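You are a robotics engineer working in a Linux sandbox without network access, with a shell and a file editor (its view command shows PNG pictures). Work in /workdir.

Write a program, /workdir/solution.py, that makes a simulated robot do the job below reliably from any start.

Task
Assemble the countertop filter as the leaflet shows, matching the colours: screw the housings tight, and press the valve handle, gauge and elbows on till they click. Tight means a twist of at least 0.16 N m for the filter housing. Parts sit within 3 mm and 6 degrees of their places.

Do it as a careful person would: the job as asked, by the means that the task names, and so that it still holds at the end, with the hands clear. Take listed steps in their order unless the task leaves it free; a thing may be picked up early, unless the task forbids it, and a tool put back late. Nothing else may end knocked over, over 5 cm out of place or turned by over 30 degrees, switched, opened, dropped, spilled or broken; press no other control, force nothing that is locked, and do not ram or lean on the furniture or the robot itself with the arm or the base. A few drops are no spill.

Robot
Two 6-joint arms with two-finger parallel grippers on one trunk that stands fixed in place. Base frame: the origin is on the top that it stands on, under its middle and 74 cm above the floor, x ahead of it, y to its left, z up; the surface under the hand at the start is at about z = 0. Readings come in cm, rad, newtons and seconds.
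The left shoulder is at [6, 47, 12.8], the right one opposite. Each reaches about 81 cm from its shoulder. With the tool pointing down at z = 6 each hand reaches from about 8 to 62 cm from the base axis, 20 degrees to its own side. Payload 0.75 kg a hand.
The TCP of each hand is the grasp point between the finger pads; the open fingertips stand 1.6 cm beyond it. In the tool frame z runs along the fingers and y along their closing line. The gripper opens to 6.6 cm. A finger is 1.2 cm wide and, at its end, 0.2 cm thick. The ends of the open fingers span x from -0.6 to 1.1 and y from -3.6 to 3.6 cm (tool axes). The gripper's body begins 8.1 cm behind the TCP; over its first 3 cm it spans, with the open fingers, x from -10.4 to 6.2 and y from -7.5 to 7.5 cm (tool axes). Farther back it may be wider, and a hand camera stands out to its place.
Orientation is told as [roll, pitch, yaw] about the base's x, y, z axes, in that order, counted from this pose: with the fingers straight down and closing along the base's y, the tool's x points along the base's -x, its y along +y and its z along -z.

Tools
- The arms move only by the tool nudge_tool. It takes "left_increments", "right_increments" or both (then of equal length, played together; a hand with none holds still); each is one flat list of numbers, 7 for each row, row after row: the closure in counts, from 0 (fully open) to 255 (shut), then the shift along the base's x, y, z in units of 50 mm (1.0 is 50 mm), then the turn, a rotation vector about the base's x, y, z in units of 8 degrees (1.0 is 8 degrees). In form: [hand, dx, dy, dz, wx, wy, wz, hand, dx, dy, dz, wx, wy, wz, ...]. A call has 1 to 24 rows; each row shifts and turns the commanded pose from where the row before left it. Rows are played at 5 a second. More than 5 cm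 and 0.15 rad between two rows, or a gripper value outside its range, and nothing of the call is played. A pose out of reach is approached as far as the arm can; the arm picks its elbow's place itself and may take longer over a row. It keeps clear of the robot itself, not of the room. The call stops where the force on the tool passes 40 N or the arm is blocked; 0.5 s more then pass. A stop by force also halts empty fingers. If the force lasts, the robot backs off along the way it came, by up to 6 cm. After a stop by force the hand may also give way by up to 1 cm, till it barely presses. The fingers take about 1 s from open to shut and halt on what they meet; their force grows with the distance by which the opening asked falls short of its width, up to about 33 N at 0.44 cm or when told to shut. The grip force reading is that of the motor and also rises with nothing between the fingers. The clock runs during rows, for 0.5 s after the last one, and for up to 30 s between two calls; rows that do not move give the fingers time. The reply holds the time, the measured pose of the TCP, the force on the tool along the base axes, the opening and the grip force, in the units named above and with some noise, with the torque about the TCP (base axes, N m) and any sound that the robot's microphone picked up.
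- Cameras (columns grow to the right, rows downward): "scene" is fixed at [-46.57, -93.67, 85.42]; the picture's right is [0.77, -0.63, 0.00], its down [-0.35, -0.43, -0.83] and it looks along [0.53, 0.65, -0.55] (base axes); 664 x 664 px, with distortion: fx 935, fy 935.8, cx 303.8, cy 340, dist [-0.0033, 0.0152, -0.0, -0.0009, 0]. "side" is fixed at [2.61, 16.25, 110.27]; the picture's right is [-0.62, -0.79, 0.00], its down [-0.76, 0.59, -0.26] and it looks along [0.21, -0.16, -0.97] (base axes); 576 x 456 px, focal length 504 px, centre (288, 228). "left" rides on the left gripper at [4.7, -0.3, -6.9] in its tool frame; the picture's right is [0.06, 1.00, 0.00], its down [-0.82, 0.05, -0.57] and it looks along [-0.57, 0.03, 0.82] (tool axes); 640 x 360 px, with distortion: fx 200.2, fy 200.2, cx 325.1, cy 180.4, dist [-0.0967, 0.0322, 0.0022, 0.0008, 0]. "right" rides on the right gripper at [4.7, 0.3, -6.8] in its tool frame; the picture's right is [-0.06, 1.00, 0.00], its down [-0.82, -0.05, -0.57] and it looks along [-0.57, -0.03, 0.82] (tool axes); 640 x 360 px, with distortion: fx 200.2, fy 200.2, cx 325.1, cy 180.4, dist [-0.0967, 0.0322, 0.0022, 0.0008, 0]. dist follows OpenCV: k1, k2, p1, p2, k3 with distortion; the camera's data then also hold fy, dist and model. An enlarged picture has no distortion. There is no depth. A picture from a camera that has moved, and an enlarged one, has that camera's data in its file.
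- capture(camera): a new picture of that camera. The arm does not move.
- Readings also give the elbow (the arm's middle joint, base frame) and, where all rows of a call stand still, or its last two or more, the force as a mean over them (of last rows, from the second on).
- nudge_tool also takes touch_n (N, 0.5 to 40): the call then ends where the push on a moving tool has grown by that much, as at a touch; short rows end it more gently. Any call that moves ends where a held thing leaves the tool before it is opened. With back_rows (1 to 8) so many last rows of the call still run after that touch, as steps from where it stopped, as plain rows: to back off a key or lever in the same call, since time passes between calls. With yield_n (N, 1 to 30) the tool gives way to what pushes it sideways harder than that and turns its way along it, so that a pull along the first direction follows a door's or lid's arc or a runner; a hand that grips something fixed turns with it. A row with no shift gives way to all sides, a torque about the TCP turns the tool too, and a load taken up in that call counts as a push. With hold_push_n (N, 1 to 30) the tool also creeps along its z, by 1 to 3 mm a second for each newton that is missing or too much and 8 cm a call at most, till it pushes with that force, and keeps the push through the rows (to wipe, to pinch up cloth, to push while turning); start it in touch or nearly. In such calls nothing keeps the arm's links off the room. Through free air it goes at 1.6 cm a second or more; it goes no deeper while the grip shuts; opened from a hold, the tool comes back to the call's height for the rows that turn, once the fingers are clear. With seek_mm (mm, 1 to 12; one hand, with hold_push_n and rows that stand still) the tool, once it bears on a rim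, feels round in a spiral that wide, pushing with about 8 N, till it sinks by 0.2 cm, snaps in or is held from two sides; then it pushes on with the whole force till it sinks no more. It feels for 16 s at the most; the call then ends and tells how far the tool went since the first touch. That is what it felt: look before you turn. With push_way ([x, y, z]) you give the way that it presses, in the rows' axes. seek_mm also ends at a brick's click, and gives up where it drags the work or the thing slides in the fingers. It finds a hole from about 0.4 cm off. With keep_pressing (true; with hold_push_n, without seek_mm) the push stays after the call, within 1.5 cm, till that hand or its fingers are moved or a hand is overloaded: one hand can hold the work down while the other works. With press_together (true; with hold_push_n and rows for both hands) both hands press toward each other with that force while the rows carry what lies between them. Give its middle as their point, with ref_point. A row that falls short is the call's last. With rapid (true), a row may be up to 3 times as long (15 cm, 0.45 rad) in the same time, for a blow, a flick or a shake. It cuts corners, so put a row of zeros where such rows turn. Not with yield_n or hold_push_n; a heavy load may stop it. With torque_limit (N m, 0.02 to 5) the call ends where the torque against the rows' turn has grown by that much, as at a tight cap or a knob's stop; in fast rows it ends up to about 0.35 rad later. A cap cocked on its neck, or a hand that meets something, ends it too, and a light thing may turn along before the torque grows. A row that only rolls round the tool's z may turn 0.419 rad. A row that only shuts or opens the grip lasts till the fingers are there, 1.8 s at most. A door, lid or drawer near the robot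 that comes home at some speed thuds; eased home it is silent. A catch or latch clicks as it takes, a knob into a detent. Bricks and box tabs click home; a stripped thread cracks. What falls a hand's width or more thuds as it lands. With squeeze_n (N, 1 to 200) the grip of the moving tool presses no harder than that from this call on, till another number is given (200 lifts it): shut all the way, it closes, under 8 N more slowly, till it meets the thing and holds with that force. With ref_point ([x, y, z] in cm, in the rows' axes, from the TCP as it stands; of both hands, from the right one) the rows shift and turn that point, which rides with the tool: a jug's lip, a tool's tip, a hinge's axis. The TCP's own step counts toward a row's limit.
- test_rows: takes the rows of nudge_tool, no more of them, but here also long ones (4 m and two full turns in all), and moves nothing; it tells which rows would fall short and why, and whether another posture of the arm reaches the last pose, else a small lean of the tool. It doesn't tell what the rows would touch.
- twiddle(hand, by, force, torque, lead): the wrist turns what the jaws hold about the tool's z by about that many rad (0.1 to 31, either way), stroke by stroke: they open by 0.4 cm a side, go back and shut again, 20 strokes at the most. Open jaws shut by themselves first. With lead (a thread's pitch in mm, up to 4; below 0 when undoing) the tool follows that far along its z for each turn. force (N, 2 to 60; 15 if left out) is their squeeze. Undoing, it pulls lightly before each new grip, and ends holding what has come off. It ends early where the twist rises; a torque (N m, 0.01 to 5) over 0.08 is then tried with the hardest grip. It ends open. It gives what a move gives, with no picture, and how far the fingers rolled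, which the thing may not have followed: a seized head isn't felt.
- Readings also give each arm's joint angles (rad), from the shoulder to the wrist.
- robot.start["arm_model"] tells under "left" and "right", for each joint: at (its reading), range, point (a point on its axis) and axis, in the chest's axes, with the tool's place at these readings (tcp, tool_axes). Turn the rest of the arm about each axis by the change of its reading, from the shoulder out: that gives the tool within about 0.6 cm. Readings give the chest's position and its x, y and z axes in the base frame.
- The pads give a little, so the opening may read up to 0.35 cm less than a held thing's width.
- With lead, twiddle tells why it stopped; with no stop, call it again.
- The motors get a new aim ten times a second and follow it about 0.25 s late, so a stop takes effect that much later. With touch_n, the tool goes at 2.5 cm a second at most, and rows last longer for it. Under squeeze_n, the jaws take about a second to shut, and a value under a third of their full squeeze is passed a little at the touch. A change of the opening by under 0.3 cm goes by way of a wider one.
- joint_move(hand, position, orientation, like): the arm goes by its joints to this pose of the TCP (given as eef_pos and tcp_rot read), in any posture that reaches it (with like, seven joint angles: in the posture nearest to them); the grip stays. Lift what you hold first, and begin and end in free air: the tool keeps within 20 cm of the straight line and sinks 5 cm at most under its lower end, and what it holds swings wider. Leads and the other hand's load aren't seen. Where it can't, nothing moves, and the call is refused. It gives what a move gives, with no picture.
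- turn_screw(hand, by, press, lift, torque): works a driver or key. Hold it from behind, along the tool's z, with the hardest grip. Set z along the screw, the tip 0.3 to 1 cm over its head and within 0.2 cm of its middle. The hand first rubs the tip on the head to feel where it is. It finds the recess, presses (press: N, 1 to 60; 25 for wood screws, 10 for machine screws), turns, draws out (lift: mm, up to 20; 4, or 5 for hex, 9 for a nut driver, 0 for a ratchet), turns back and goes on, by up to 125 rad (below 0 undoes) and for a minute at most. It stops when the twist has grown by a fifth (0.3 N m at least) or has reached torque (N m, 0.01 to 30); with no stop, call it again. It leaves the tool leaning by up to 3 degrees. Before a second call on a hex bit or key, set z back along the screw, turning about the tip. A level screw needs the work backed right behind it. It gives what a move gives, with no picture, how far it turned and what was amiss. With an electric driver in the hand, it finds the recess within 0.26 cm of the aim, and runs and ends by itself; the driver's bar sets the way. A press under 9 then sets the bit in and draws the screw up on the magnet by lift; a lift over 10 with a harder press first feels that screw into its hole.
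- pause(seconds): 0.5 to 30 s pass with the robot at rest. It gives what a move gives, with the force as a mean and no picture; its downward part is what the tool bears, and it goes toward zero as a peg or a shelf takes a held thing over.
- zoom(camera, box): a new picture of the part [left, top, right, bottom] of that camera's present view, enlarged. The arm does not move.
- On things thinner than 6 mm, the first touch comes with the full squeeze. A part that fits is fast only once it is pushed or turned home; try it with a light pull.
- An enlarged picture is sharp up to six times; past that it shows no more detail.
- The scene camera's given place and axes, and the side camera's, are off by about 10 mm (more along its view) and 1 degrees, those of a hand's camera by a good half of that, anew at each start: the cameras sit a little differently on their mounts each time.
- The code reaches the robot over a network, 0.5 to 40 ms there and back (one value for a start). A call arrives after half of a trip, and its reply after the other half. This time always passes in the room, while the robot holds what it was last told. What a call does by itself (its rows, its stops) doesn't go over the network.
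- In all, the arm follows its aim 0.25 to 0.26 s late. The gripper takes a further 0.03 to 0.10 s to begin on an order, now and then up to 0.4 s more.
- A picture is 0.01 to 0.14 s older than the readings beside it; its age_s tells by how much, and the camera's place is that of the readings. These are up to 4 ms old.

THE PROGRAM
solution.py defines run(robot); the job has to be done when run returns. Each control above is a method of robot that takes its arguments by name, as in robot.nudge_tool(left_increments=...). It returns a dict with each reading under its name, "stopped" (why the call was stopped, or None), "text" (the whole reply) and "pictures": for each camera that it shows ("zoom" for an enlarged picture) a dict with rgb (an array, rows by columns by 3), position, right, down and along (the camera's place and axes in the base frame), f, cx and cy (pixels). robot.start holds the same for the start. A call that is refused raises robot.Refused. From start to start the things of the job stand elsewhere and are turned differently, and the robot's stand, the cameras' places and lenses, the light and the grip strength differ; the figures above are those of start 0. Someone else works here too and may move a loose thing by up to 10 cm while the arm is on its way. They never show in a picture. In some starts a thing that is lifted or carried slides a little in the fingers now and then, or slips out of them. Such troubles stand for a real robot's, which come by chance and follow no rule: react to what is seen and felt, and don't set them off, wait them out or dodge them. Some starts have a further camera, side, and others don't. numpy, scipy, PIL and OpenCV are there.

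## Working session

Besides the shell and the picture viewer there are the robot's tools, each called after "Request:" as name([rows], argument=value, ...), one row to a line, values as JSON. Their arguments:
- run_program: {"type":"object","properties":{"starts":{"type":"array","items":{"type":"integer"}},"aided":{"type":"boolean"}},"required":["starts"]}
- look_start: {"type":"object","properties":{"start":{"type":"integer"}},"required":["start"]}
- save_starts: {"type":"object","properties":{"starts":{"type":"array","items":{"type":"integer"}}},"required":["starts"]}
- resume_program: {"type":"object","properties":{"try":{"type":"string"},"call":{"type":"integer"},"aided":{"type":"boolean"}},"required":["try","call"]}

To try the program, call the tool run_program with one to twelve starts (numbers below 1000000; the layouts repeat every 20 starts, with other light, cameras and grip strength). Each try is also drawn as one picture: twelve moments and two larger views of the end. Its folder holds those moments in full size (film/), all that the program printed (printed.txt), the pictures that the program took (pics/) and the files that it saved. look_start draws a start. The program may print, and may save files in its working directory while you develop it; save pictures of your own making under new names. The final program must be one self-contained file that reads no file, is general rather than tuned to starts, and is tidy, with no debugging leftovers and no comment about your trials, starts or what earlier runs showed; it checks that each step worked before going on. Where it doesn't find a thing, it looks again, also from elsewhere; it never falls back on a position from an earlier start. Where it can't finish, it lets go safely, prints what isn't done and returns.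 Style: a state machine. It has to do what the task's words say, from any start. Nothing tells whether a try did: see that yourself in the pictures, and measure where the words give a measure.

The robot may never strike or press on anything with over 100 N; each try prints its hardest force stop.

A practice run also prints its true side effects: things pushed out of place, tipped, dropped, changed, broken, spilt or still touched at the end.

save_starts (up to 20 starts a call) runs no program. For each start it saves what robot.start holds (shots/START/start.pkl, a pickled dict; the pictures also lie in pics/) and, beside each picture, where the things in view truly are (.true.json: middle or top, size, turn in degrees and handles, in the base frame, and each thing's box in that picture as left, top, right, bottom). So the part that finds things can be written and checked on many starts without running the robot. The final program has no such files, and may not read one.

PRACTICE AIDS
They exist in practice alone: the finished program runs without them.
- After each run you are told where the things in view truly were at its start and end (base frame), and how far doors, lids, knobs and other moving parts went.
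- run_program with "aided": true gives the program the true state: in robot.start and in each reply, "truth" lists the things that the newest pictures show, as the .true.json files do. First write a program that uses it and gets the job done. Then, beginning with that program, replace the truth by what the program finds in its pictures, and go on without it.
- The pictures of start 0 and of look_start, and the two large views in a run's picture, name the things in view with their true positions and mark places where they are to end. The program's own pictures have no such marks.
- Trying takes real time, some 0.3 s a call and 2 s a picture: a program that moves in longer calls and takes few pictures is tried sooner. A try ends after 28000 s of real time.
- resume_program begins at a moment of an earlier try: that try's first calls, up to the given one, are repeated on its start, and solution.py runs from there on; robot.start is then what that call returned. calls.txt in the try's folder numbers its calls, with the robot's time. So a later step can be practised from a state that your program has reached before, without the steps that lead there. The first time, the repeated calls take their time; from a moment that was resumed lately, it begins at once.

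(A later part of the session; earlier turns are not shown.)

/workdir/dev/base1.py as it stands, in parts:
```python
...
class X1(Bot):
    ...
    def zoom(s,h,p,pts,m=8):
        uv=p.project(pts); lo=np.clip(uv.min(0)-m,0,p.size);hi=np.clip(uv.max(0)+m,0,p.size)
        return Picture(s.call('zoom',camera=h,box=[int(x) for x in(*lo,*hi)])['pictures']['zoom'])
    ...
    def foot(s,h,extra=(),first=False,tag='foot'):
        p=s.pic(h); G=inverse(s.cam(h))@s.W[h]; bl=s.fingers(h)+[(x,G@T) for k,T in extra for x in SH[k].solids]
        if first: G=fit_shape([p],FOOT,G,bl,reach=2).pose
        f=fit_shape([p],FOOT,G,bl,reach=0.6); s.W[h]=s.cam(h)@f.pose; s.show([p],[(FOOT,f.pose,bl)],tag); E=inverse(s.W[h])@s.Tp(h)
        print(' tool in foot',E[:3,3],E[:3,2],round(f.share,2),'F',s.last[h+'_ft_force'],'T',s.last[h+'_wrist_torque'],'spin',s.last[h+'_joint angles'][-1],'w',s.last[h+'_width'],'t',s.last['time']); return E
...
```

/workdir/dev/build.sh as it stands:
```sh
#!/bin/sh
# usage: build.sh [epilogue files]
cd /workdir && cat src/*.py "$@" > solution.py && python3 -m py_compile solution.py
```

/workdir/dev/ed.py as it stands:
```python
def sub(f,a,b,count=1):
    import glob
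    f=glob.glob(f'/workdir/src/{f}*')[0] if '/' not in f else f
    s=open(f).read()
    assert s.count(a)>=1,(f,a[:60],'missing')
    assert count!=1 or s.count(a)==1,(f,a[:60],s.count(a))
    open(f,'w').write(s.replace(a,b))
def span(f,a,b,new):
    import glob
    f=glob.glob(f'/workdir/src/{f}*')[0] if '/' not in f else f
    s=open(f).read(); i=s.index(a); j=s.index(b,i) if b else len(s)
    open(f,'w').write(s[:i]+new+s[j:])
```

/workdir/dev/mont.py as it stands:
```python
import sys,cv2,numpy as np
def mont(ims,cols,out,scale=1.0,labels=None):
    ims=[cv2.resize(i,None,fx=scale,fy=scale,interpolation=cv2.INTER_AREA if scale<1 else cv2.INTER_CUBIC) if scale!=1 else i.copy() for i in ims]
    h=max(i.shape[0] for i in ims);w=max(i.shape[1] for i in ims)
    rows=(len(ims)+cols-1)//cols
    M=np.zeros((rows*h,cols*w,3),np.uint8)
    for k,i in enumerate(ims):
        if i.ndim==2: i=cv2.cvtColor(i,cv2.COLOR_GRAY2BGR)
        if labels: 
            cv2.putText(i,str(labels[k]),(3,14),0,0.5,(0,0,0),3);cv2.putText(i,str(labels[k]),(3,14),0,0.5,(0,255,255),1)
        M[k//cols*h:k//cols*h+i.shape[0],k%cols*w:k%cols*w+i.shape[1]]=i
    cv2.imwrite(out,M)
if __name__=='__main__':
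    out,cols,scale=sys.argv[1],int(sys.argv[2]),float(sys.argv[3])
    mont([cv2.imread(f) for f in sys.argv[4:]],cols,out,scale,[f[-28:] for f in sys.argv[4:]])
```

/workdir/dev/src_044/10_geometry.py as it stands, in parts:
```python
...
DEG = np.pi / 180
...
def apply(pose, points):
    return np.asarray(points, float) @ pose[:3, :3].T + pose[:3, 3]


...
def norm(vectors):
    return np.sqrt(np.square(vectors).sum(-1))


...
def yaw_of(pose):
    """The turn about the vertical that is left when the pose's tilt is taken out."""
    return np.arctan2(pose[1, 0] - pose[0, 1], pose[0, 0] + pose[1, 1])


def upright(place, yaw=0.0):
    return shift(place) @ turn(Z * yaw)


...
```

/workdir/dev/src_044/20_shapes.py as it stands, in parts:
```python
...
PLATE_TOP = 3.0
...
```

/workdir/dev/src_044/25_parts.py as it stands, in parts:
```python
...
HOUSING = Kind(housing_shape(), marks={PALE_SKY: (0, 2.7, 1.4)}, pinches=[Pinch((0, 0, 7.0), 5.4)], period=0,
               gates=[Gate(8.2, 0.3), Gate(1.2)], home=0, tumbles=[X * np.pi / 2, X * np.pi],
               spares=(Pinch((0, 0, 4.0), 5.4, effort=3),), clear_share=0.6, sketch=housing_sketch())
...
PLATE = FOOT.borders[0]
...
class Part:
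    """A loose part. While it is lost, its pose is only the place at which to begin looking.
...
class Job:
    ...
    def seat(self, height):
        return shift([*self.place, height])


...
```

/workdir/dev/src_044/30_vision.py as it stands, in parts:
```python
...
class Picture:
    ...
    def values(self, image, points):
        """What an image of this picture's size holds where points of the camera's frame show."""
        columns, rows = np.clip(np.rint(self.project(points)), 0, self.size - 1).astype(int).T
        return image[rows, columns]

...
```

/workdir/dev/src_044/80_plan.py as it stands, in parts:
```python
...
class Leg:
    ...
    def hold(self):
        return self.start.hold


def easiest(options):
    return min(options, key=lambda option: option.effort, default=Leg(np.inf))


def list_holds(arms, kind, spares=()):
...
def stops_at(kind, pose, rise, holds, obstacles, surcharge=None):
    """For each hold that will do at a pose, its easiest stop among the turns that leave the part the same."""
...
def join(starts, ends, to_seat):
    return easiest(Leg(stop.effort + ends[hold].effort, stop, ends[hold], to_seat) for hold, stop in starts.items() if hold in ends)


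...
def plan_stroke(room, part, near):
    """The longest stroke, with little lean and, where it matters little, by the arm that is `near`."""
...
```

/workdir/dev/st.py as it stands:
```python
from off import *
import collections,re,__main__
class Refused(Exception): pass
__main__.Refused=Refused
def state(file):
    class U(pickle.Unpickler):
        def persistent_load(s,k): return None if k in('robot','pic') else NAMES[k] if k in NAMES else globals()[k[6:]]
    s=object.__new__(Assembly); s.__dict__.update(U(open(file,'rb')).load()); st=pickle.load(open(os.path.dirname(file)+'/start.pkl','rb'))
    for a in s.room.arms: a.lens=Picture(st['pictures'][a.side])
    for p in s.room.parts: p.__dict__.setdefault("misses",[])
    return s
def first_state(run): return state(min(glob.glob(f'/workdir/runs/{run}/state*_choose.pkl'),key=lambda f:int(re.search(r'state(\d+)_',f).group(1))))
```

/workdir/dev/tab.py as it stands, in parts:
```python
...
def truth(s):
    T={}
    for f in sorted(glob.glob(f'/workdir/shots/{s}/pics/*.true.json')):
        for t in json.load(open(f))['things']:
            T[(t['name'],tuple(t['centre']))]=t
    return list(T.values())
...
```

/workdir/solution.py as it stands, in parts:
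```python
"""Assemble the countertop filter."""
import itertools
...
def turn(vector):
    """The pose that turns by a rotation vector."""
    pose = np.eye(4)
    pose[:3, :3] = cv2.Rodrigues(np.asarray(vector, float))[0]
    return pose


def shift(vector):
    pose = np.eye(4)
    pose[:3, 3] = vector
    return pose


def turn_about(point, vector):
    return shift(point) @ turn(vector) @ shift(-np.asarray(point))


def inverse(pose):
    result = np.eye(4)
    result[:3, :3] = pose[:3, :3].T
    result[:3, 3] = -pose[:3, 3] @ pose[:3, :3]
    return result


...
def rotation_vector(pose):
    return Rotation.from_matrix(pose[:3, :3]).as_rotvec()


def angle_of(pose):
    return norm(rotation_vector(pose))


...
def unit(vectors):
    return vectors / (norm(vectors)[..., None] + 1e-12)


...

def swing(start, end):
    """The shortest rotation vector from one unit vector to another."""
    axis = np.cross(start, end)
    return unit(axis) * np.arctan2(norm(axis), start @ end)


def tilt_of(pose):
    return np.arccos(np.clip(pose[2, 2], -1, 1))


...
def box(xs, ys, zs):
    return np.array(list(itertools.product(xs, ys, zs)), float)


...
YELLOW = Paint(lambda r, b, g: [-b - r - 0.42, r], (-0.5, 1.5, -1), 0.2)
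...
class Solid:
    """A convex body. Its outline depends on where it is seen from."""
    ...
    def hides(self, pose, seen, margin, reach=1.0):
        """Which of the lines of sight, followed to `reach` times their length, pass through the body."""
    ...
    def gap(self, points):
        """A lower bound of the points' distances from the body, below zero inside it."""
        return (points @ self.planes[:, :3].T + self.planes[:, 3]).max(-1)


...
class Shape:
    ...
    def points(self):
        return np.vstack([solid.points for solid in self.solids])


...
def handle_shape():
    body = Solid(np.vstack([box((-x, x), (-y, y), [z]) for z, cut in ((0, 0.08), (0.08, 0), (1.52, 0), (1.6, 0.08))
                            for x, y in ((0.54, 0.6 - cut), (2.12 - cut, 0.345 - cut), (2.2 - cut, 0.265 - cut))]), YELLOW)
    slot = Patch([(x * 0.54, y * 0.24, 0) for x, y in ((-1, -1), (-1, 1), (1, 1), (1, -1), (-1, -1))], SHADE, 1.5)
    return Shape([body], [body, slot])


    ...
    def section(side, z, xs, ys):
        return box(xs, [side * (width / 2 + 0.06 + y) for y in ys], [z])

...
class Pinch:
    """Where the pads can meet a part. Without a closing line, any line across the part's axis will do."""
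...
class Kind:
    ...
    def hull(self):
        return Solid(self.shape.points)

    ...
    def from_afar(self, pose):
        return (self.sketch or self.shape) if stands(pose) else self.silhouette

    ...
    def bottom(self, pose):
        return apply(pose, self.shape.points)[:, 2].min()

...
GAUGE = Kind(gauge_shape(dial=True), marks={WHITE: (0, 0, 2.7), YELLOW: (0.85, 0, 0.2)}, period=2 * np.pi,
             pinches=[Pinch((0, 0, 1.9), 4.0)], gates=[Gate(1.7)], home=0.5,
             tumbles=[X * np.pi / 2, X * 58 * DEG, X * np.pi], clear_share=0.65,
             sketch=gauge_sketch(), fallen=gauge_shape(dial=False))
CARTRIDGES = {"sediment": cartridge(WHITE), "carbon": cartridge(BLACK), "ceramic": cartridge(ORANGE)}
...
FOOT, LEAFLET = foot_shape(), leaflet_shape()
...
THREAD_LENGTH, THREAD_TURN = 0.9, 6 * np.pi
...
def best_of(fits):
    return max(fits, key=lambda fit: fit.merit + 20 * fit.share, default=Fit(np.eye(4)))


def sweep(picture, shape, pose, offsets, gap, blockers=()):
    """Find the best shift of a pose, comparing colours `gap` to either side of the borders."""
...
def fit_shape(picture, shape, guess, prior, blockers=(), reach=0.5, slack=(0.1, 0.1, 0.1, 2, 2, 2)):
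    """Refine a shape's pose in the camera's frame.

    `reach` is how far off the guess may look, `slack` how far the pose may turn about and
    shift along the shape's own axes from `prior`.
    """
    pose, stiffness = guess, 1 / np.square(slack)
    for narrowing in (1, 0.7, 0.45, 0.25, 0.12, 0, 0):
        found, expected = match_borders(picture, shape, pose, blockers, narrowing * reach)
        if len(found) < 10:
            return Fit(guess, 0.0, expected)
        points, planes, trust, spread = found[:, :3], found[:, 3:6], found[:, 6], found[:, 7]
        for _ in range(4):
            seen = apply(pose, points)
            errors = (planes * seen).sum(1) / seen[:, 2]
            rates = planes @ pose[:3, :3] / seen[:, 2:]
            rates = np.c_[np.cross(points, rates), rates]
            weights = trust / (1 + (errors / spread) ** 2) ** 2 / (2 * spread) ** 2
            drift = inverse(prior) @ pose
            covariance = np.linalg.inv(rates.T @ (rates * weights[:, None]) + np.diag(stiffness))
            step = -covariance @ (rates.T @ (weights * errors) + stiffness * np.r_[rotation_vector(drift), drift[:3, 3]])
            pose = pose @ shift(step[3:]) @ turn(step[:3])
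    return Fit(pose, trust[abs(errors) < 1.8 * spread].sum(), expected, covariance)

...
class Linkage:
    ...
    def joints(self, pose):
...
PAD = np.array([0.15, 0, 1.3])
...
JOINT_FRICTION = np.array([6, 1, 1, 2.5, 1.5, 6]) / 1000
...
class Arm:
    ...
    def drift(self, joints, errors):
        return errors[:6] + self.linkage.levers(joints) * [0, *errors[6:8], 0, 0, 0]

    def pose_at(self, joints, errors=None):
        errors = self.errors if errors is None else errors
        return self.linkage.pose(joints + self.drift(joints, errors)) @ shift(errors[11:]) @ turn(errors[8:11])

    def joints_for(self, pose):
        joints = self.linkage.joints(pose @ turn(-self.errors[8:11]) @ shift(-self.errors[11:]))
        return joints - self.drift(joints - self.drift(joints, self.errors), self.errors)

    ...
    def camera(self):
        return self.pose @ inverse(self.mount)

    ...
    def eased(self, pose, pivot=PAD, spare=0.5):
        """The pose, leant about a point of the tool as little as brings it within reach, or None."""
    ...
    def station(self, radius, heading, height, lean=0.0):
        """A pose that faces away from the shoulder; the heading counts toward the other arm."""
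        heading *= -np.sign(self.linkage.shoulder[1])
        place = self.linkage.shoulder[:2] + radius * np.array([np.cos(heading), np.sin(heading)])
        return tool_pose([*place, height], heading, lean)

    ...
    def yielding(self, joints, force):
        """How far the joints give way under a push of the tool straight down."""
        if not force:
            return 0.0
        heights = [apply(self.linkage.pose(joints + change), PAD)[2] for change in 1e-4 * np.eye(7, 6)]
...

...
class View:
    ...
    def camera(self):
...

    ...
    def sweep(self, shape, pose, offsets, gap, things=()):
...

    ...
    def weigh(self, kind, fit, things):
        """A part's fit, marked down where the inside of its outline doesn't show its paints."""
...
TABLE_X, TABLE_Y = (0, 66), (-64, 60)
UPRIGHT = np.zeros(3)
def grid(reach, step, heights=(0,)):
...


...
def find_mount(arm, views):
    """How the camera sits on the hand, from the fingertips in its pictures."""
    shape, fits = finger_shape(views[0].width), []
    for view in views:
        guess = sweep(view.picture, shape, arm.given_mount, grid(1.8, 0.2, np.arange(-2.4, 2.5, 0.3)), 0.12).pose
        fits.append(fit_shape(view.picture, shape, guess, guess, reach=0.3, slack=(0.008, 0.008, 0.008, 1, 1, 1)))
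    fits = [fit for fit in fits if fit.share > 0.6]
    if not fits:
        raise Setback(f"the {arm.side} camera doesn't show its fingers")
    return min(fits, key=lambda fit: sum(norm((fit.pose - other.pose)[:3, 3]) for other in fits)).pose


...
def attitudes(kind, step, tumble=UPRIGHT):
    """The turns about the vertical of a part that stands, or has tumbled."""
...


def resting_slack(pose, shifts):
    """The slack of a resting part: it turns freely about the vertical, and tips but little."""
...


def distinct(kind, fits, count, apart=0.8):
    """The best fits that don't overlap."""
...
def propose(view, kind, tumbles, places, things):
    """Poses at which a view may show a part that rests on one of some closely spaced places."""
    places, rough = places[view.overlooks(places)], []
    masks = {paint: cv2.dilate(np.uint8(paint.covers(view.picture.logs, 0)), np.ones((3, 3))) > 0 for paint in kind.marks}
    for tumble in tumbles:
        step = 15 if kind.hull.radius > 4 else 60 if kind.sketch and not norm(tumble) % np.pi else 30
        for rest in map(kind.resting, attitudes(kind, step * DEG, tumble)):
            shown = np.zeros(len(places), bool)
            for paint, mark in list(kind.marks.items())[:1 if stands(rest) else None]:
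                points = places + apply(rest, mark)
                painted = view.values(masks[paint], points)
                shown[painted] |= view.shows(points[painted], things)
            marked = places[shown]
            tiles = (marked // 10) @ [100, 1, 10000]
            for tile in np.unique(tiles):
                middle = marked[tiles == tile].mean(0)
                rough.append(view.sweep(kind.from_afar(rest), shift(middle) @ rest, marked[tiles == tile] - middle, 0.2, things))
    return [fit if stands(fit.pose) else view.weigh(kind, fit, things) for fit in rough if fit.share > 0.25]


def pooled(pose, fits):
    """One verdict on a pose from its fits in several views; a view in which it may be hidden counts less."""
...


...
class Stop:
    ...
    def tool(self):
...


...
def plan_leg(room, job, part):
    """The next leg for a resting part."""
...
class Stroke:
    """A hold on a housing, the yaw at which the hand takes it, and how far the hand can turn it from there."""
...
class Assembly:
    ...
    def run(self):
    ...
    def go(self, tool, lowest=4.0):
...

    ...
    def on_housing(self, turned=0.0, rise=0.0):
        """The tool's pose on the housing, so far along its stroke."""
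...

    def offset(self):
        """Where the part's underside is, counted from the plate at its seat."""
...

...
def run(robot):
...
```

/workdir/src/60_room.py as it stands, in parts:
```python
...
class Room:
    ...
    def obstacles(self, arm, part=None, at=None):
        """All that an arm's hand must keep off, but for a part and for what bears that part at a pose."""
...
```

```bash
cd /workdir/dev; cat tab.py lib.py | head -60; python3 - <<'E'
from tab import truth
for n in range(20):
    T=truth(n)
    print(n,[t for t in T if 'foot' in str(t)][:1])
E
```

```text
import json,glob,pickle,sys,numpy as np
def truth(s):
    T={}
    for f in sorted(glob.glob(f'/workdir/shots/{s}/pics/*.true.json')):
        for t in json.load(open(f))['things']:
            T[(t['name'],tuple(t['centre']))]=t
    return list(T.values())
if __name__=='__main__':
  ab={'filter foot':'F','sediment cartridge':'sed','carbon cartridge':'car','ceramic cartridge':'cer','filter housing':'H','valve handle':'V','pressure gauge':'G','red elbow':'R','blue elbow':'B','teal parts tray':'tt','beige parts tray':'bt','filter leaflet':'L'}
  sizes={}
  for s in map(int,sys.argv[1:]):
    d=pickle.load(open(f'/workdir/shots/{s}/start.pkl','rb'))
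    T=truth(s)
    o=list(ab)
    T.sort(key=lambda t:o.index(t['name']) if t['name'] in o else 99)
    print(s,'side' in d['pictures'],' '.join(f"{ab.get(t['name'],t['name'])}({t['centre'][0]:.0f},{t['centre'][1]:.0f}"+(f";{t['yaw']:.0f}" if ab.get(t['name']) in('F','V','G','R','B','L') else '')+')' for t in T))
    for t in T: sizes.setdefault(t['name'],set()).add(tuple(t.get('size',())))
  print(sizes)
import glob,json,pickle,sys,os,time
import numpy as np
np.set_printoptions(precision=3,suppress=True,linewidth=220)
for _f in sorted(glob.glob('/workdir/src/*.py')): exec(compile(open(_f).read(),_f,'exec'))
sys.path.insert(0,'/workdir/dev')
from mont import mont
def load(f):
    j=json.load(open(f[:-4]+'.json')); j['rgb']=cv2.imread(f)[...,::-1]; p=Picture(j); p.raw=j['rgb']; return p
def draw(pic,items,im=None,sc=1):
    if im is None: im=cv2.resize(np.ascontiguousarray(np.uint8(np.clip(pic.rgb,0,255))[...,::-1]),None,fx=sc,fy=sc,interpolation=cv2.INTER_CUBIC)
    for shape,pose,bl in items:
        for border,points,px,n in border_samples(pic,shape,pose,bl):
            o,ok=pic.find_border(px,n,border.paint,3)
            for u,k in zip((px+0.5)*sc-0.5,ok&(abs(o)<1.3)): im[int(round(u[1])),int(round(u[0]))]=(0,255,0) if k else (255,0,255)
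    return im
def eul(T): return Rotation.from_matrix(T[:3,:3]).as_euler('xyz',degrees=True)
def p6(T): return np.r_[T[:3,3],rotation_vector(T)/DEG]
0 [{'name': 'filter foot', 'centre': [29.8, -2.7, 2.7], 'size': [30.0, 13.6, 5.4], 'yaw': 177.0, 'tilt': 0, 'foot_top_z': [0.0, 5.4], 'box': [226, 147, 345, 281]}]
1 [{'name': 'filter foot', 'centre': [32.2, -9.3, 2.7], 'size': [30.0, 13.6, 5.4], 'yaw': -92.0, 'tilt': 0, 'foot_top_z': [0.0, 5.4], 'box': [254, 196, 384, 258]}]
2 [{'name': 'filter foot', 'centre': [31.5, -1.2, 2.7], 'size': [30.0, 13.6, 5.4], 'yaw': -180.0, 'tilt': 0, 'foot_top_z': [0.0, 5.4], 'box': [255, 166, 343, 330]}]
3 [{'name': 'filter foot', 'centre': [37.4, -5.4, 2.7], 'size': [30.0, 13.6, 5.4], 'yaw': -79.0, 'tilt': 0, 'foot_top_z': [0.0, 5.4], 'box': [274, 166, 395, 245]}]
4 [{'name': 'filter foot', 'centre': [34.8, -12.0, 2.7], 'size': [30.0, 13.6, 5.4], 'yaw': -86.0, 'tilt': 0, 'foot_top_z': [0.0, 5.4], 'box': [224, 187, 320, 309]}]
5 [{'name': 'filter foot', 'centre': [27.9, -2.3, 2.7], 'size': [30.0, 13.6, 5.4], 'yaw': -167.0, 'tilt': 0, 'foot_top_z': [0.0, 5.4], 'box': [263, 194, 372, 326]}]
6 [{'name': 'filter foot', 'centre': [31.2, -10.3, 2.7], 'size': [30.0, 13.6, 5.4], 'yaw': -92.0, 'tilt': 0, 'foot_top_z': [0.0, 5.4], 'box': [225, 213, 354, 301]}]
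7 [{'name': 'filter foot', 'centre': [29.3, 0.7, 2.7], 'size': [30.0, 13.6, 5.4], 'yaw': 172.0, 'tilt': 0, 'foot_top_z': [0.0, 5.4], 'box': [278, 161, 379, 224]}]
8 [{'name': 'filter foot', 'centre': [39.8, -6.2, 2.7], 'size': [30.0, 13.6, 5.4], 'yaw': 80.0, 'tilt': 0, 'foot_top_z': [0.0, 5.4], 'box': [286, 142, 407, 205]}]
9 [{'name': 'filter foot', 'centre': [32.3, -8.3, 2.7], 'size': [30.0, 13.6, 5.4], 'yaw': -145.0, 'tilt': 0, 'foot_top_z': [0.0, 5.4], 'box': [250, 143, 379, 239]}]
10 [{'name': 'filter foot', 'centre': [36.4, -6.4, 2.7], 'size': [30.0, 13.6, 5.4], 'yaw': -95.0, 'tilt': 0, 'foot_top_z': [0.0, 5.4], 'box': [231, 198, 366, 278]}]
11 [{'name': 'filter foot', 'centre': [34.5, -6.5, 2.7], 'size': [30.0, 13.6, 5.4], 'yaw': -90.0, 'tilt': 0, 'foot_top_z': [0.0, 5.4], 'box': [174, 253, 292, 370]}]
12 [{'name': 'filter foot', 'centre': [38.0, -8.2, 2.7], 'size': [30.0, 13.6, 5.4], 'yaw': -87.0, 'tilt': 0, 'foot_top_z': [0.0, 5.4], 'box': [266, 124, 383, 180]}]
13 [{'name': 'filter foot', 'centre': [34.5, -6.5, 2.7], 'size': [30.0, 13.6, 5.4], 'yaw': -90.0, 'tilt': 0, 'foot_top_z': [0.0, 5.4], 'box': [220, 128, 354, 218]}]
14 [{'name': 'filter foot', 'centre': [39.3, -8.3, 2.7], 'size': [30.0, 13.6, 5.4], 'yaw': 94.0, 'tilt': 0, 'foot_top_z': [0.0, 5.4], 'box': [230, 203, 354, 335]}]
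15 [{'name': 'filter foot', 'centre': [20.8, -5.8, 2.7], 'size': [30.0, 13.6, 5.4], 'yaw': 119.0, 'tilt': 0, 'foot_top_z': [0.0, 5.4], 'box': [221, 132, 355, 207]}]
16 [{'name': 'filter foot', 'centre': [34.0, -6.6, 2.7], 'size': [30.0, 13.6, 5.4], 'yaw': 2.0, 'tilt': 0, 'foot_top_z': [0.0, 5.4], 'box': [298, 166, 396, 294]}]
17 [{'name': 'filter foot', 'centre': [34.5, -6.5, 2.7], 'size': [30.0, 13.6, 5.4], 'yaw': -90.0, 'tilt': 0, 'foot_top_z': [0.0, 5.4], 'box': [231, 128, 350, 211]}]
18 [{'name': 'filter foot', 'centre': [34.5, -6.5, 2.7], 'size': [30.0, 13.6, 5.4], 'yaw': -90.0, 'tilt': 0, 'foot_top_z': [0.0, 5.4], 'box': [255, 251, 320, 289]}]
19 [{'name': 'filter foot', 'centre': [21.4, -6.1, 2.7], 'size': [30.0, 13.6, 5.4], 'yaw': 91.0, 'tilt': 0, 'foot_top_z': [0.0, 5.4], 'box': [207, 207, 314, 308]}]
```

```bash
cd /workdir/dev; cat > t64.py <<'E'
from st import *
from multiprocessing import Pool
RUNS=[os.path.basename(d) for d in sorted(glob.glob('/workdir/runs/039*'))]
def one(seed):
    rnd=np.random.default_rng(seed); room=first_state(RUNS[seed%len(RUNS)]).room
    room.leaflet=upright([rnd.uniform(50,56),rnd.uniform(-18,4),0],rnd.uniform(-4,4)*DEG)
    while True:
        room.foot=upright([rnd.uniform(19,42),rnd.uniform(-15,4),PLATE_TOP],rnd.uniform(0,2*np.pi))
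        P=apply(room.foot,PLATE.points)
        if P[:,0].min()>7.5 and P[:,0].max()<min(50,room.leaflet[0,3]-2): break
    room.parts=[]; out=[]
    def order(job):
        place=(room.foot@job.seat(0))[:3,3]
        return job.step,-min(norm(place-a.linkage.shoulder) for a in room.arms)
    for job in sorted(room.jobs,key=order):
        kind=job.kind; part=Part(kind); seat=room.foot@job.seat(kind.home)
        holds=list_holds(room.arms,kind)
        seats=stops_at(kind,seat,kind.gates[0].height-kind.home+1.5,[h for h in holds if not h.aslant],{a:room.obstacles(a,part,seat) for a in room.arms},partial(blindness,room,part))
        e=easiest(seats.values()); s=f"{job.name[:3]}{e.effort:.0f}"+(f"/{e.hold.lean/DEG:.0f}" if e.effort<np.inf and e.hold.lean>0.1 else '')
        if kind is HOUSING:
            part.pose=seat
            try: k=plan_stroke(room,part,room.arms[0]); s+=f"(L{k.length/DEG:.0f},{k.hold.lean/DEG:.0f})"
            except Setback: s+="(inf)"
        out.append(s); job.done=True
    return f"{seed} {room.foot[:2,3].round().astype(int)} {yaw_of(room.foot)/DEG:.0f} L{room.leaflet[0,3]:.0f}: "+' '.join(out)
if __name__=='__main__':
    R=Pool(2).map(one,range(int(sys.argv[1])),1); open('/tmp/t64.txt','w').write('\n'.join(R))
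    print(len([r for r in R if 'inf' in r]),'of',len(R))
    for r in R:
        if 'inf' in r: print(r)
E
export OMP_NUM_THREADS=1 OPENBLAS_NUM_THREADS=1; time python3 t64.py 120; head -8 /tmp/t64.txt
```

```text
Still running in the background as job /tmp/bash_jobs.1000/38e7b82477a4 (pid 11860).
```

```bash
cat /tmp/bash_jobs.1000/38e7b82477a4/stdout /tmp/bash_jobs.1000/38e7b82477a4/stderr
```

```text
1 of 120
46 [33  3] 31 L55: cer0 sed0 car0 hou0(L315,0) hou0(L315,0) hou1(L300,0) val2/10 gau1/17 bluinf red2/17
0 [33 -1] -164 L54: sed1/17 car0 cer0 hou2/24(L105,10) hou0(L315,0) hou1(L315,0) val2 gau1 red2/17 blu1/10
1 [27  0] 109 L53: car0 sed0 cer0 hou0(L315,0) hou1(L315,0) hou1(L315,0) val2/10 gau1/10 red2/10 blu2/10
2 [21 -4] -98 L52: car0 sed0 cer0 hou0(L315,0) hou1(L315,0) hou1(L300,0) val2/10 gau1/10 red2/17 blu2/10
3 [ 32 -13] 156 L51: sed0 car0 cer0 hou0(L315,0) hou0(L315,0) hou1(L315,0) val3/17 gau1/10 red2/10 blu1/10
4 [32  2] 172 L56: sed0/10 car0 cer0 hou1/17(L165,5) hou1/10(L300,0) hou1(L315,0) val2 gau1/10 red2/17 blu2/10
5 [ 26 -14] 138 L55: cer0 car0 sed0 hou0(L300,0) hou0(L300,0) hou1(L300,0) val3/17 gau1/10 blu2/10 red2/10
6 [28  4] -132 L53: car0 sed0 cer0 hou0(L315,0) hou1(L315,0) hou1(L315,0) val2 gau1/10 blu2/17 red2/17
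7 [24 -9] -46 L54: sed0 car0 cer0 hou0(L315,0) hou0(L300,0) hou1(L315,0) val2/10 gau1/10 red2/10 blu2/17

real	17m36.924s
user	34m48.326s
sys	0m1.180s
```

```bash
cd /workdir; awk 'length($0) > 120 { print FILENAME":"FNR": "length($0)": "$0 }' src/*.py | sed 's/^src\///'; ls runs/045_start210; head -5 runs/045_start210/calls.txt; python3 - <<'E'
import ast,re,collections
s=open('/workdir/solution.py').read(); t=ast.parse(s)
names=collections.Counter(re.findall(r'[A-Za-z_]\w*',s))
for n in ast.walk(t):
    if isinstance(n,(ast.FunctionDef,ast.ClassDef)) and names[n.name]<2: print('unused def',n.name)
    if isinstance(n,ast.Name) and isinstance(n.ctx,ast.Store) and names[n.id]<2: print('unused var',n.id)
    if isinstance(n,ast.alias) and names[(n.asname or n.name)]<2: print('unused import',n.name)
    if isinstance(n,ast.FunctionDef):
        loads={m.id for m in ast.walk(n) if isinstance(m,ast.Name) and isinstance(m.ctx,ast.Load)}
        for m in ast.walk(n):
            if isinstance(m,ast.Name) and isinstance(m.ctx,ast.Store) and m.id not in loads and m.id!='_': print('unused local',n.name,m.id)
        for a in n.args.args:
            if a.arg not in loads: print('unused arg',n.name,a.arg)
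E
```

```text
20_shapes.py:194: 123:                             for x, y in ((0.54, 0.6 - cut), (2.12 - cut, 0.345 - cut), (2.2 - cut, 0.265 - cut))]), YELLOW)
20_shapes.py:237: 132:                                       section(side, -5.3, (-3.2, 3.1), (0.7, 3.1)), section(side, -7.7, (-2.3, 2.3), (0.7, 3.1))])))
25_parts.py:90: 125:                 gates=[Gate(2.4, 0.08)], home=0, tumbles=[X * np.pi / 2], spares=(Pinch((0, 0, 4.1), 3.5),), reversible=True)
25_parts.py:105: 124:               gates=[Gate(1.5)], home=0.5, tumbles=[X * np.pi / 2, X * np.pi], spares=(Pinch((0, 0, 0.8), 1.6, (0, 0, 1)),))
25_parts.py:112: 128: PLAINEST_FIRST = [CARTRIDGES["ceramic"], *ELBOWS.values(), HANDLE, CARTRIDGES["carbon"], HOUSING, CARTRIDGES["sediment"], GAUGE]
30_vision.py:82: 126:                 keep = keep[~solid.hides(place, seen[keep], 0.03 * alike if place is pose else 0.08, 9.0 if alike else 0.995)]
30_vision.py:118: 130:         inside, outside = (cv2.remap(picture.logs, np.float32(pixels + way * normals), None, cv2.INTER_LINEAR) for way in (-1, 1))
30_vision.py:162: 121:             step = -covariance @ (rates.T @ (weights * errors) + stiffness * np.r_[rotation_vector(drift), drift[:3, 3]])
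40_kinematics.py:47: 130:         lean = np.arctan2(norm(wrist[:2]), wrist[2]) - np.arctan2(self.fore * np.sin(bend), self.upper + self.fore * np.cos(bend))
50_arm.py:80: 125:         """Whether the joints have room to spare at a pose, with the upper arm off the wall and the forearm off the trunk."""
50_arm.py:85: 129:         if (joints < linkage.limits[:, 0] + margins).any() or (joints > linkage.limits[:, 1] - margins).any() or joints[4] < 0.3:
50_arm.py:138: 123:             aims.append(joints - sag + drag * (JOINT_FRICTION + 0.55 * abs(sag)) + self.trim + self.yielding(joints, push))
50_arm.py:154: 123:             self.trim = np.clip(self.trim + 0.5 * (way[-1] - self.joints) * (abs(way[-1] - before) > 0.003), -0.008, 0.008)
50_arm.py:193: 121:             reply = self.robot.zoom(camera=self.side, box=[int(value) for value in (*(middle - half), *(middle + half))])
60_room.py:70: 126:         self.low, self.high = np.array([points.min(0) for points in corners]), np.array([points.max(0) for points in corners])
60_room.py:91: 125:             pose = arm.eased(arm.station(radius, (heading + 3 * variation) * DEG, 19 + variation, (radius - 44) * 0.8 * DEG))
70_search.py:17: 127:     return np.stack(np.meshgrid(np.arange(*TABLE_X, step), np.arange(*TABLE_Y, step), [0.0], indexing="ij"), -1).reshape(-1, 3)
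70_search.py:45: 123:     largest = [index for index in 1 + np.argsort(-stats[1:, cv2.CC_STAT_AREA])[:12] if stats[index, cv2.CC_STAT_AREA] > 12]
70_search.py:79: 121:         rough = best_of(view.sweep(FOOT, guess @ turn(Z * yaw * DEG), grid(3.6, 0.3), 0.3, things) for yaw in (0, -4, 4))
70_search.py:81: 127:             fits.append(view.fit(FOOT, view.fit(FOOT, start, things, reach=1.4, slack=slack).pose, things, start, slack=slack))
70_search.py:88: 129:     notes = [(view, inverse(view.arm.pose_at(view.joints)) @ fit.pose, np.linalg.inv(np.linalg.cholesky(fit.covariance + floor)))
70_search.py:97: 126:         return np.concatenate([weights @ np.r_[rotation_vector(gap), gap[:3, 3]] for gap, (_, _, weights) in zip(gaps, notes)]
70_search.py:146: 121:                 if fit is not chosen[-1] and norm(apply(fit.pose, kind.hull.middle) - taken) >= apart * kind.hull.radius]
70_search.py:153: 122:     masks = {paint: cv2.dilate(np.uint8(paint.covers(view.picture.logs, 0)), np.ones((3, 3))) > 0 for paint in kind.marks}
70_search.py:166: 129:                 rough.append(view.sweep(kind.from_afar(rest), shift(middle) @ rest, marked[tiles == tile] - middle, 0.2, things))
70_search.py:181: 129:     for proposal in (fit.pose for view in views for fit in distinct(kind, propose(view, kind, tumbles, places, things), 4, 0.4)):
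70_search.py:186: 126:         pose = best_of(view.fit(shape, proposal, things, reach=0.4, slack=resting_slack(proposal, 0.6)) for view in near).pose
70_search.py:187: 125:         fine.append(pooled(pose, [view.fit(shape, pose, things, reach=0.3, slack=[0.02] * 3 + [0.25] * 3) for view in near]))
70_search.py:196: 125:         rolled = best_of(view.sweep(shape, best.pose @ spin, grid(0, 1), 0.12, things) for spin in attitudes(kind, 15 * DEG))
70_search.py:215: 122:         guess = shift(unit(view.camera[:3, 3] - middle) * (max(-kind.bottom(guess), 0) + random.uniform(-0.5, 1))) @ guess
70_search.py:244: 129:     rough = best_of(view.sweep(kind.shape, turn_about(apply(tool, PAD), tool[:3, 1] * angle * DEG) @ guess, slides, 0.12, things)
70_search.py:256: 131:         rough = [view.weigh(kind, view.fit(kind.from_afar(fit.pose), fit.pose, things, slack=resting_slack(fit.pose, 0.6)), things)
70_search.py:270: 122:     rough = [fit for tumbles in ([UPRIGHT], kind.tumbles) for fit in find_parts([view], kind, tumbles, places, things, 2)]
80_plan.py:7: 134: LEANS = np.r_[0, np.outer([5, 10, 17, 24, 31, 38, 45, 52, 65, 78, 90, 102, 115, 128, 135, 142, 155, 168], [1, -1]).ravel(), 180] * DEG
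80_plan.py:103: 122:     """An effort for a camera that is too low to judge a grip, and for an arm or a closing line that has failed before."""
80_plan.py:136: 132:     return easiest(Leg(stop.effort + ends[hold].effort, stop, ends[hold], to_seat) for hold, stop in starts.items() if hold in ends)
80_plan.py:164: 125:         first, second = ([hold for hold in stops if hold.arm is arm][:12] for stops, arm in ((picks, giver), (seats, taker)))
80_plan.py:191: 135:                     leg.effort += easiest(stops_at(kind, pose, 3.0, halfway, on_table, partial(pick_risk, Part(kind))).values()).effort
80_plan.py:249: 132:                 strokes.append(Stroke(THREAD_TURN / length + hold.lean / (3 * DEG) + (hold.arm is not near), hold, run[-1], length))
90_machine.py:150: 133:         return self.foot @ self.job.seat(height) @ turn(Z * (self.stroke.start - turned - yaw_of(self.foot))) @ self.stroke.hold.tool
90_machine.py:295: 125:         """Look for the lost part from one lookout after another. With each setback it must show plainer to end the round."""
90_machine.py:314: 126:         leg, self.part = min(((plan_leg(self.room, self.job, part), part) for part in parts), key=lambda pair: pair[0].effort)
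90_machine.py:393: 126:                 self.illusion += ray / ray[2] * np.clip(offset[2] - gate.height + 0.1, 0, 0.3) + doubt * unit(ray * [1, 1, 0])
90_machine.py:449: 132:             piece = [arm.joints_for(self.on_housing(turned + each) @ grip) for each in np.linspace(0, step, 2 + int(10 * step))[1:]]
calls.txt
film
film.png
pics
printed.txt
solution.py
1 0.1 s capture
2 1.0 s joint_move
3 4.3 s nudge_tool
4 4.4 s capture
5 5.2 s joint_move
unused def swing
unused def calibrate
unused def take_stock
unused def choose
unused def search
unused def approach
unused def grasp
unused def set_down
unused def press
unused def release
unused def straddle
unused def screw
unused def revisit
unused def check
unused def recover
unused def reroute
unused def finish
```

```bash
cd /workdir/dev; cp -r ../src src_045; python3 - <<'E'
from ed import *
span('10','def swing(start, end):','def tilt_of','')
sub('20','''    body = Solid(np.vstack([box((-x, x), (-y, y), [z]) for z, cut in ((0, 0.08), (0.08, 0), (1.52, 0), (1.6, 0.08))
                            for x, y in ((0.54, 0.6 - cut), (2.12 - cut, 0.345 - cut), (2.2 - cut, 0.265 - cut))]), YELLOW)
''','''    corners = [box((-x, x), (-y, y), [z]) for z, cut in ((0, 0.08), (0.08, 0), (1.52, 0), (1.6, 0.08))
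               for x, y in ((0.54, 0.6 - cut), (2.12 - cut, 0.345 - cut), (2.2 - cut, 0.265 - cut))]
    body = Solid(np.vstack(corners), YELLOW)
''')
sub('20','''                                      section(side, -5.3, (-3.2, 3.1), (0.7, 3.1)), section(side, -7.7, (-2.3, 2.3), (0.7, 3.1))])))''',
'''                                      section(side, -5.3, (-3.2, 3.1), (0.7, 3.1)),
                                      section(side, -7.7, (-2.3, 2.3), (0.7, 3.1))])))''')
sub('25','''tumbles=[X * np.pi / 2], spares=(Pinch((0, 0, 4.1), 3.5),), reversible=True)''','''tumbles=[X * np.pi / 2], spares=(Pinch((0, 0, 4.1), 3.5),),
                reversible=True)''')
sub('25','''tumbles=[X * np.pi / 2, X * np.pi], spares=(Pinch((0, 0, 0.8), 1.6, (0, 0, 1)),))''','''tumbles=[X * np.pi / 2, X * np.pi],
              spares=(Pinch((0, 0, 0.8), 1.6, (0, 0, 1)),))''')
sub('25','''HANDLE, CARTRIDGES["carbon"], HOUSING, CARTRIDGES["sediment"], GAUGE]''','''HANDLE, CARTRIDGES["carbon"], HOUSING,
                  CARTRIDGES["sediment"], GAUGE]''')
sub('30','''                keep = keep[~solid.hides(place, seen[keep], 0.03 * alike if place is pose else 0.08, 9.0 if alike else 0.995)]
''','''                margin = 0.03 * alike if place is pose else 0.08
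                keep = keep[~solid.hides(place, seen[keep], margin, 9.0 if alike else 0.995)]
''')
sub('30','''None, cv2.INTER_LINEAR) for way in (-1, 1))''','''None, cv2.INTER_LINEAR)
                           for way in (-1, 1))''')
sub('30','''            drift = inverse(prior) @ pose
''','')
sub('30','stiffness * np.r_[rotation_vector(drift), drift[:3, 3]])','stiffness * as_vector(inverse(prior) @ pose))')
sub('10','''def angle_of(pose):''','''def as_vector(pose):
    """A pose's rotation vector and place, in one row."""
    return np.r_[rotation_vector(pose), pose[:3, 3]]


def angle_of(pose):''')
sub('40','''        lean = np.arctan2(norm(wrist[:2]), wrist[2]) - np.arctan2(self.fore * np.sin(bend), self.upper + self.fore * np.cos(bend))
''','''        lean = (np.arctan2(norm(wrist[:2]), wrist[2])
                - np.arctan2(self.fore * np.sin(bend), self.upper + self.fore * np.cos(bend)))
''')
sub('50','"""Whether the joints have room to spare at a pose, with the upper arm off the wall and the forearm off the trunk."""','"""Whether the joints have room at a pose, with the upper arm off the wall and the forearm off the trunk."""')
sub('50','''        if (joints < linkage.limits[:, 0] + margins).any() or (joints > linkage.limits[:, 1] - margins).any() or joints[4] < 0.3:
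''','''        lowest, highest = linkage.limits.T
        if (joints < lowest + margins).any() or (joints > highest - margins).any() or joints[4] < 0.3:
''')
sub('50','''            aims.append(joints - sag + drag * (JOINT_FRICTION + 0.55 * abs(sag)) + self.trim + self.yielding(joints, push))
''','''            friction = drag * (JOINT_FRICTION + 0.55 * abs(sag))
            aims.append(joints - sag + friction + self.trim + self.yielding(joints, push))
''')
sub('50','''            self.trim = np.clip(self.trim + 0.5 * (way[-1] - self.joints) * (abs(way[-1] - before) > 0.003), -0.008, 0.008)
''','''            moved = abs(way[-1] - before) > 0.003
            self.trim = np.clip(self.trim + 0.5 * (way[-1] - self.joints) * moved, -0.008, 0.008)
''')
sub('50','''            reply = self.robot.zoom(camera=self.side, box=[int(value) for value in (*(middle - half), *(middle + half))])
''','''            reply = self.robot.zoom(camera=self.side, box=[int(value) for value in np.r_[middle - half, middle + half]])
''')
sub('60','''        self.low, self.high = np.array([points.min(0) for points in corners]), np.array([points.max(0) for points in corners])
''','''        self.low = np.array([points.min(0) for points in corners])
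        self.high = np.array([points.max(0) for points in corners])
''')
sub('60','''            pose = arm.eased(arm.station(radius, (heading + 3 * variation) * DEG, 19 + variation, (radius - 44) * 0.8 * DEG))
''','''            lean = (radius - 44) * 0.8 * DEG
            pose = arm.eased(arm.station(radius, (heading + 3 * variation) * DEG, 19 + variation, lean))
''')
sub('70','''    return np.stack(np.meshgrid(np.arange(*TABLE_X, step), np.arange(*TABLE_Y, step), [0.0], indexing="ij"), -1).reshape(-1, 3)
''','''    axes = np.arange(*TABLE_X, step), np.arange(*TABLE_Y, step), [0.0]
    return np.stack(np.meshgrid(*axes, indexing="ij"), -1).reshape(-1, 3)
''')
sub('70','''    largest = [index for index in 1 + np.argsort(-stats[1:, cv2.CC_STAT_AREA])[:12] if stats[index, cv2.CC_STAT_AREA] > 12]
''','''    areas = stats[:, cv2.CC_STAT_AREA]
    largest = [index for index in 1 + np.argsort(-areas[1:])[:12] if areas[index] > 12]
''')
sub('70','''grid(3.6, 0.3), 0.3, things) for yaw in (0, -4, 4))''','''grid(3.6, 0.3), 0.3, things)
                        for yaw in (0, -4, 4))''')
sub('70','''            fits.append(view.fit(FOOT, view.fit(FOOT, start, things, reach=1.4, slack=slack).pose, things, start, slack=slack))
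''','''            nearer = view.fit(FOOT, start, things, reach=1.4, slack=slack)
            fits.append(view.fit(FOOT, nearer.pose, things, start, slack=slack))
''')
sub('70','''    notes = [(view, inverse(view.arm.pose_at(view.joints)) @ fit.pose, np.linalg.inv(np.linalg.cholesky(fit.covariance + floor)))
             for view, fit in sightings]''','''    notes = [(view, inverse(view.arm.pose_at(view.joints)) @ fit.pose,
              np.linalg.inv(np.linalg.cholesky(fit.covariance + floor))) for view, fit in sightings]''')
sub('70','weights @ np.r_[rotation_vector(gap), gap[:3, 3]]','weights @ as_vector(gap)')
sub('70','''        fits = [fit for fit in fits
                if fit is not chosen[-1] and norm(apply(fit.pose, kind.hull.middle) - taken) >= apart * kind.hull.radius]''','''        fits = [fit for fit in fits if fit is not chosen[-1]
                and norm(apply(fit.pose, kind.hull.middle) - taken) >= apart * kind.hull.radius]''')
sub('70','''np.ones((3, 3))) > 0 for paint in kind.marks}''','''np.ones((3, 3))) > 0
             for paint in kind.marks}''')
sub('70','''                middle = marked[tiles == tile].mean(0)
                rough.append(view.sweep(kind.from_afar(rest), shift(middle) @ rest, marked[tiles == tile] - middle, 0.2, things))
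''','''                middle = marked[tiles == tile].mean(0)
                offsets = marked[tiles == tile] - middle
                rough.append(view.sweep(kind.from_afar(rest), shift(middle) @ rest, offsets, 0.2, things))
''')
sub('70','''    for proposal in (fit.pose for view in views for fit in distinct(kind, propose(view, kind, tumbles, places, things), 4, 0.4)):
''','''    for proposal in (fit.pose for view in views
                     for fit in distinct(kind, propose(view, kind, tumbles, places, things), 4, 0.4)):
''')
sub('70','''        pose = best_of(view.fit(shape, proposal, things, reach=0.4, slack=resting_slack(proposal, 0.6)) for view in near).pose
        fine.append(pooled(pose, [view.fit(shape, pose, things, reach=0.3, slack=[0.02] * 3 + [0.25] * 3) for view in near]))
''','''        slack = resting_slack(proposal, 0.6)
        pose = best_of(view.fit(shape, proposal, things, reach=0.4, slack=slack) for view in near).pose
        fine.append(pooled(pose, [view.fit(shape, pose, things, reach=0.3, slack=[0.02] * 3 + [0.25] * 3)
                                  for view in near]))
''')
sub('70','''grid(0, 1), 0.12, things) for spin in attitudes(kind, 15 * DEG))''','''grid(0, 1), 0.12, things)
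                         for spin in attitudes(kind, 15 * DEG))''')
sub('70','''        guess = shift(unit(view.camera[:3, 3] - middle) * (max(-kind.bottom(guess), 0) + random.uniform(-0.5, 1))) @ guess
''','''        nearer = max(-kind.bottom(guess), 0) + random.uniform(-0.5, 1)
        guess = shift(unit(view.camera[:3, 3] - middle) * nearer) @ guess
''')
sub('70','''    rough = best_of(view.sweep(kind.shape, turn_about(apply(tool, PAD), tool[:3, 1] * angle * DEG) @ guess, slides, 0.12, things)
                    for angle in range(-48, 49, 6))
''','''    swings = [turn_about(apply(tool, PAD), tool[:3, 1] * angle * DEG) for angle in range(-48, 49, 6)]
    rough = best_of(view.sweep(kind.shape, swing @ guess, slides, 0.12, things) for swing in swings)
''')
sub('70','''        rough = [view.weigh(kind, view.fit(kind.from_afar(fit.pose), fit.pose, things, slack=resting_slack(fit.pose, 0.6)), things)
                 for fit in distinct(kind, propose(view, kind, [tumble], places, things), 4, 0)]
''','''        rough = [view.fit(kind.from_afar(fit.pose), fit.pose, things, slack=resting_slack(fit.pose, 0.6))
                 for fit in distinct(kind, propose(view, kind, [tumble], places, things), 4, 0)]
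        rough = [view.weigh(kind, fit, things) for fit in rough]
''')
sub('70','''for tumbles in ([UPRIGHT], kind.tumbles) for fit in find_parts''','''for tumbles in ([UPRIGHT], kind.tumbles)
             for fit in find_parts''')
sub('80','''LEANS = np.r_[0, np.outer([5, 10, 17, 24, 31, 38, 45, 52, 65, 78, 90, 102, 115, 128, 135, 142, 155, 168], [1, -1]).ravel(), 180] * DEG
''','''SLANTS = [5, 10, 17, 24, 31, 38, 45, 52, 65, 78, 90, 102, 115, 128, 135, 142, 155, 168]
LEANS = np.r_[0, np.outer(SLANTS, [1, -1]).ravel(), 180] * DEG
''')
sub('80','"""An effort for a camera that is too low to judge a grip, and for an arm or a closing line that has failed before."""','"""An effort for a camera too low to judge a grip, and for an arm or a closing line that has failed on this part."""')
sub('80','''ends[hold], to_seat) for hold, stop in starts.items() if hold in ends)''','''ends[hold], to_seat)
                   for hold, stop in starts.items() if hold in ends)''')
sub('80','''        first, second = ([hold for hold in stops if hold.arm is arm][:12] for stops, arm in ((picks, giver), (seats, taker)))
''','''        first = [hold for hold in picks if hold.arm is giver][:12]
        second = [hold for hold in seats if hold.arm is taker][:12]
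''')
sub('80','''                    leg.effort += easiest(stops_at(kind, pose, 3.0, halfway, on_table, partial(pick_risk, Part(kind))).values()).effort
''','''                    onward = stops_at(kind, pose, 3.0, halfway, on_table, partial(pick_risk, Part(kind)))
                    leg.effort += easiest(onward.values()).effort
''')
sub('80','''                strokes.append(Stroke(THREAD_TURN / length + hold.lean / (3 * DEG) + (hold.arm is not near), hold, run[-1], length))
''','''                effort = THREAD_TURN / length + hold.lean / (3 * DEG) + (hold.arm is not near)
                strokes.append(Stroke(effort, hold, run[-1], length))
''')
sub('90','''        return self.foot @ self.job.seat(height) @ turn(Z * (self.stroke.start - turned - yaw_of(self.foot))) @ self.stroke.hold.tool
''','''        spin = self.stroke.start - turned - yaw_of(self.foot)
        return self.foot @ self.job.seat(height) @ turn(Z * spin) @ self.stroke.hold.tool
''')
sub('90','"""Look for the lost part from one lookout after another. With each setback it must show plainer to end the round."""','"""Look for the lost part from one lookout after another. With each setback it must show plainer."""')
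sub('90','''        leg, self.part = min(((plan_leg(self.room, self.job, part), part) for part in parts), key=lambda pair: pair[0].effort)
''','''        leg, self.part = min(((plan_leg(self.room, self.job, part), part) for part in parts),
                             key=lambda pair: pair[0].effort)
''')
sub('90','''                self.illusion += ray / ray[2] * np.clip(offset[2] - gate.height + 0.1, 0, 0.3) + doubt * unit(ray * [1, 1, 0])
''','''                too_high = np.clip(offset[2] - gate.height + 0.1, 0, 0.3)
                self.illusion += ray / ray[2] * too_high + doubt * unit(ray * [1, 1, 0])
''')
sub('90','''            piece = [arm.joints_for(self.on_housing(turned + each) @ grip) for each in np.linspace(0, step, 2 + int(10 * step))[1:]]
''','''            piece = [arm.joints_for(self.on_housing(turned + each) @ grip)
                     for each in np.linspace(0, step, 2 + int(10 * step))[1:]]
''')
sub('00','"""Assemble the countertop filter."""','''"""Assemble the countertop filter, in the leaflet's order: cartridges, housings, valve handle, gauge, elbows.

The hands' cameras do all the seeing, by fitting the shapes of the things to their pictures. A survey of the table
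finds the foot and the parts, and shows how far the arms' readings are off. Each part is then picked up and lined
up with its seat by sight, screwed tight or pressed till it clicks, and looked at once the hand has let go.
The state machine is the class Assembly, at the end of the file.
"""''')
E
cd ..; dev/build.sh; awk 'length($0) > 120 { print FILENAME":"FNR": "length($0)": "$0 }' src/*.py; grep -n -B3 '^# ------' solution.py | awk 'NR<40'
```

```text
18-from scipy.spatial.transform import Rotation
19-
20-
21:# ---------------------------------------------------------------------------
22-# Geometry. Lengths are in cm, angles in rad, poses are 4 x 4 matrices.
23:# ---------------------------------------------------------------------------
--
120-    return np.array(list(itertools.product(xs, ys, zs)), float)
121-
122-
123:# ---------------------------------------------------------------------------
124-# What the things look like
125:# ---------------------------------------------------------------------------
--
376-    return np.unique(np.vstack(points).round(2), axis=0)
377-
378-
379:# ---------------------------------------------------------------------------
380-# The parts and the steps of the leaflet
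381:# ---------------------------------------------------------------------------
--
535-            Job(5, "gauge", GAUGE, STUBS["gauge"]),
536-            *(Job(6, f"{name} elbow", kind, STUBS[name]) for name, kind in ELBOWS.items())]
537-
538:# ---------------------------------------------------------------------------
539-# Vision: shapes are fitted to the borders of their paint
540:# ---------------------------------------------------------------------------
--
700-            pose = pose @ shift(step[3:]) @ turn(step[:3])
701-    return Fit(pose, trust[abs(errors) < 1.8 * spread].sum(), expected, covariance)
702-
703:# ---------------------------------------------------------------------------
704-# Kinematics
705:# ---------------------------------------------------------------------------
--
752-                         np.arccos(np.clip(rest[0, 0], -1, 1)), np.arctan2(rest[0, 1], rest[0, 2])])
753-
754-
755:# ---------------------------------------------------------------------------
```

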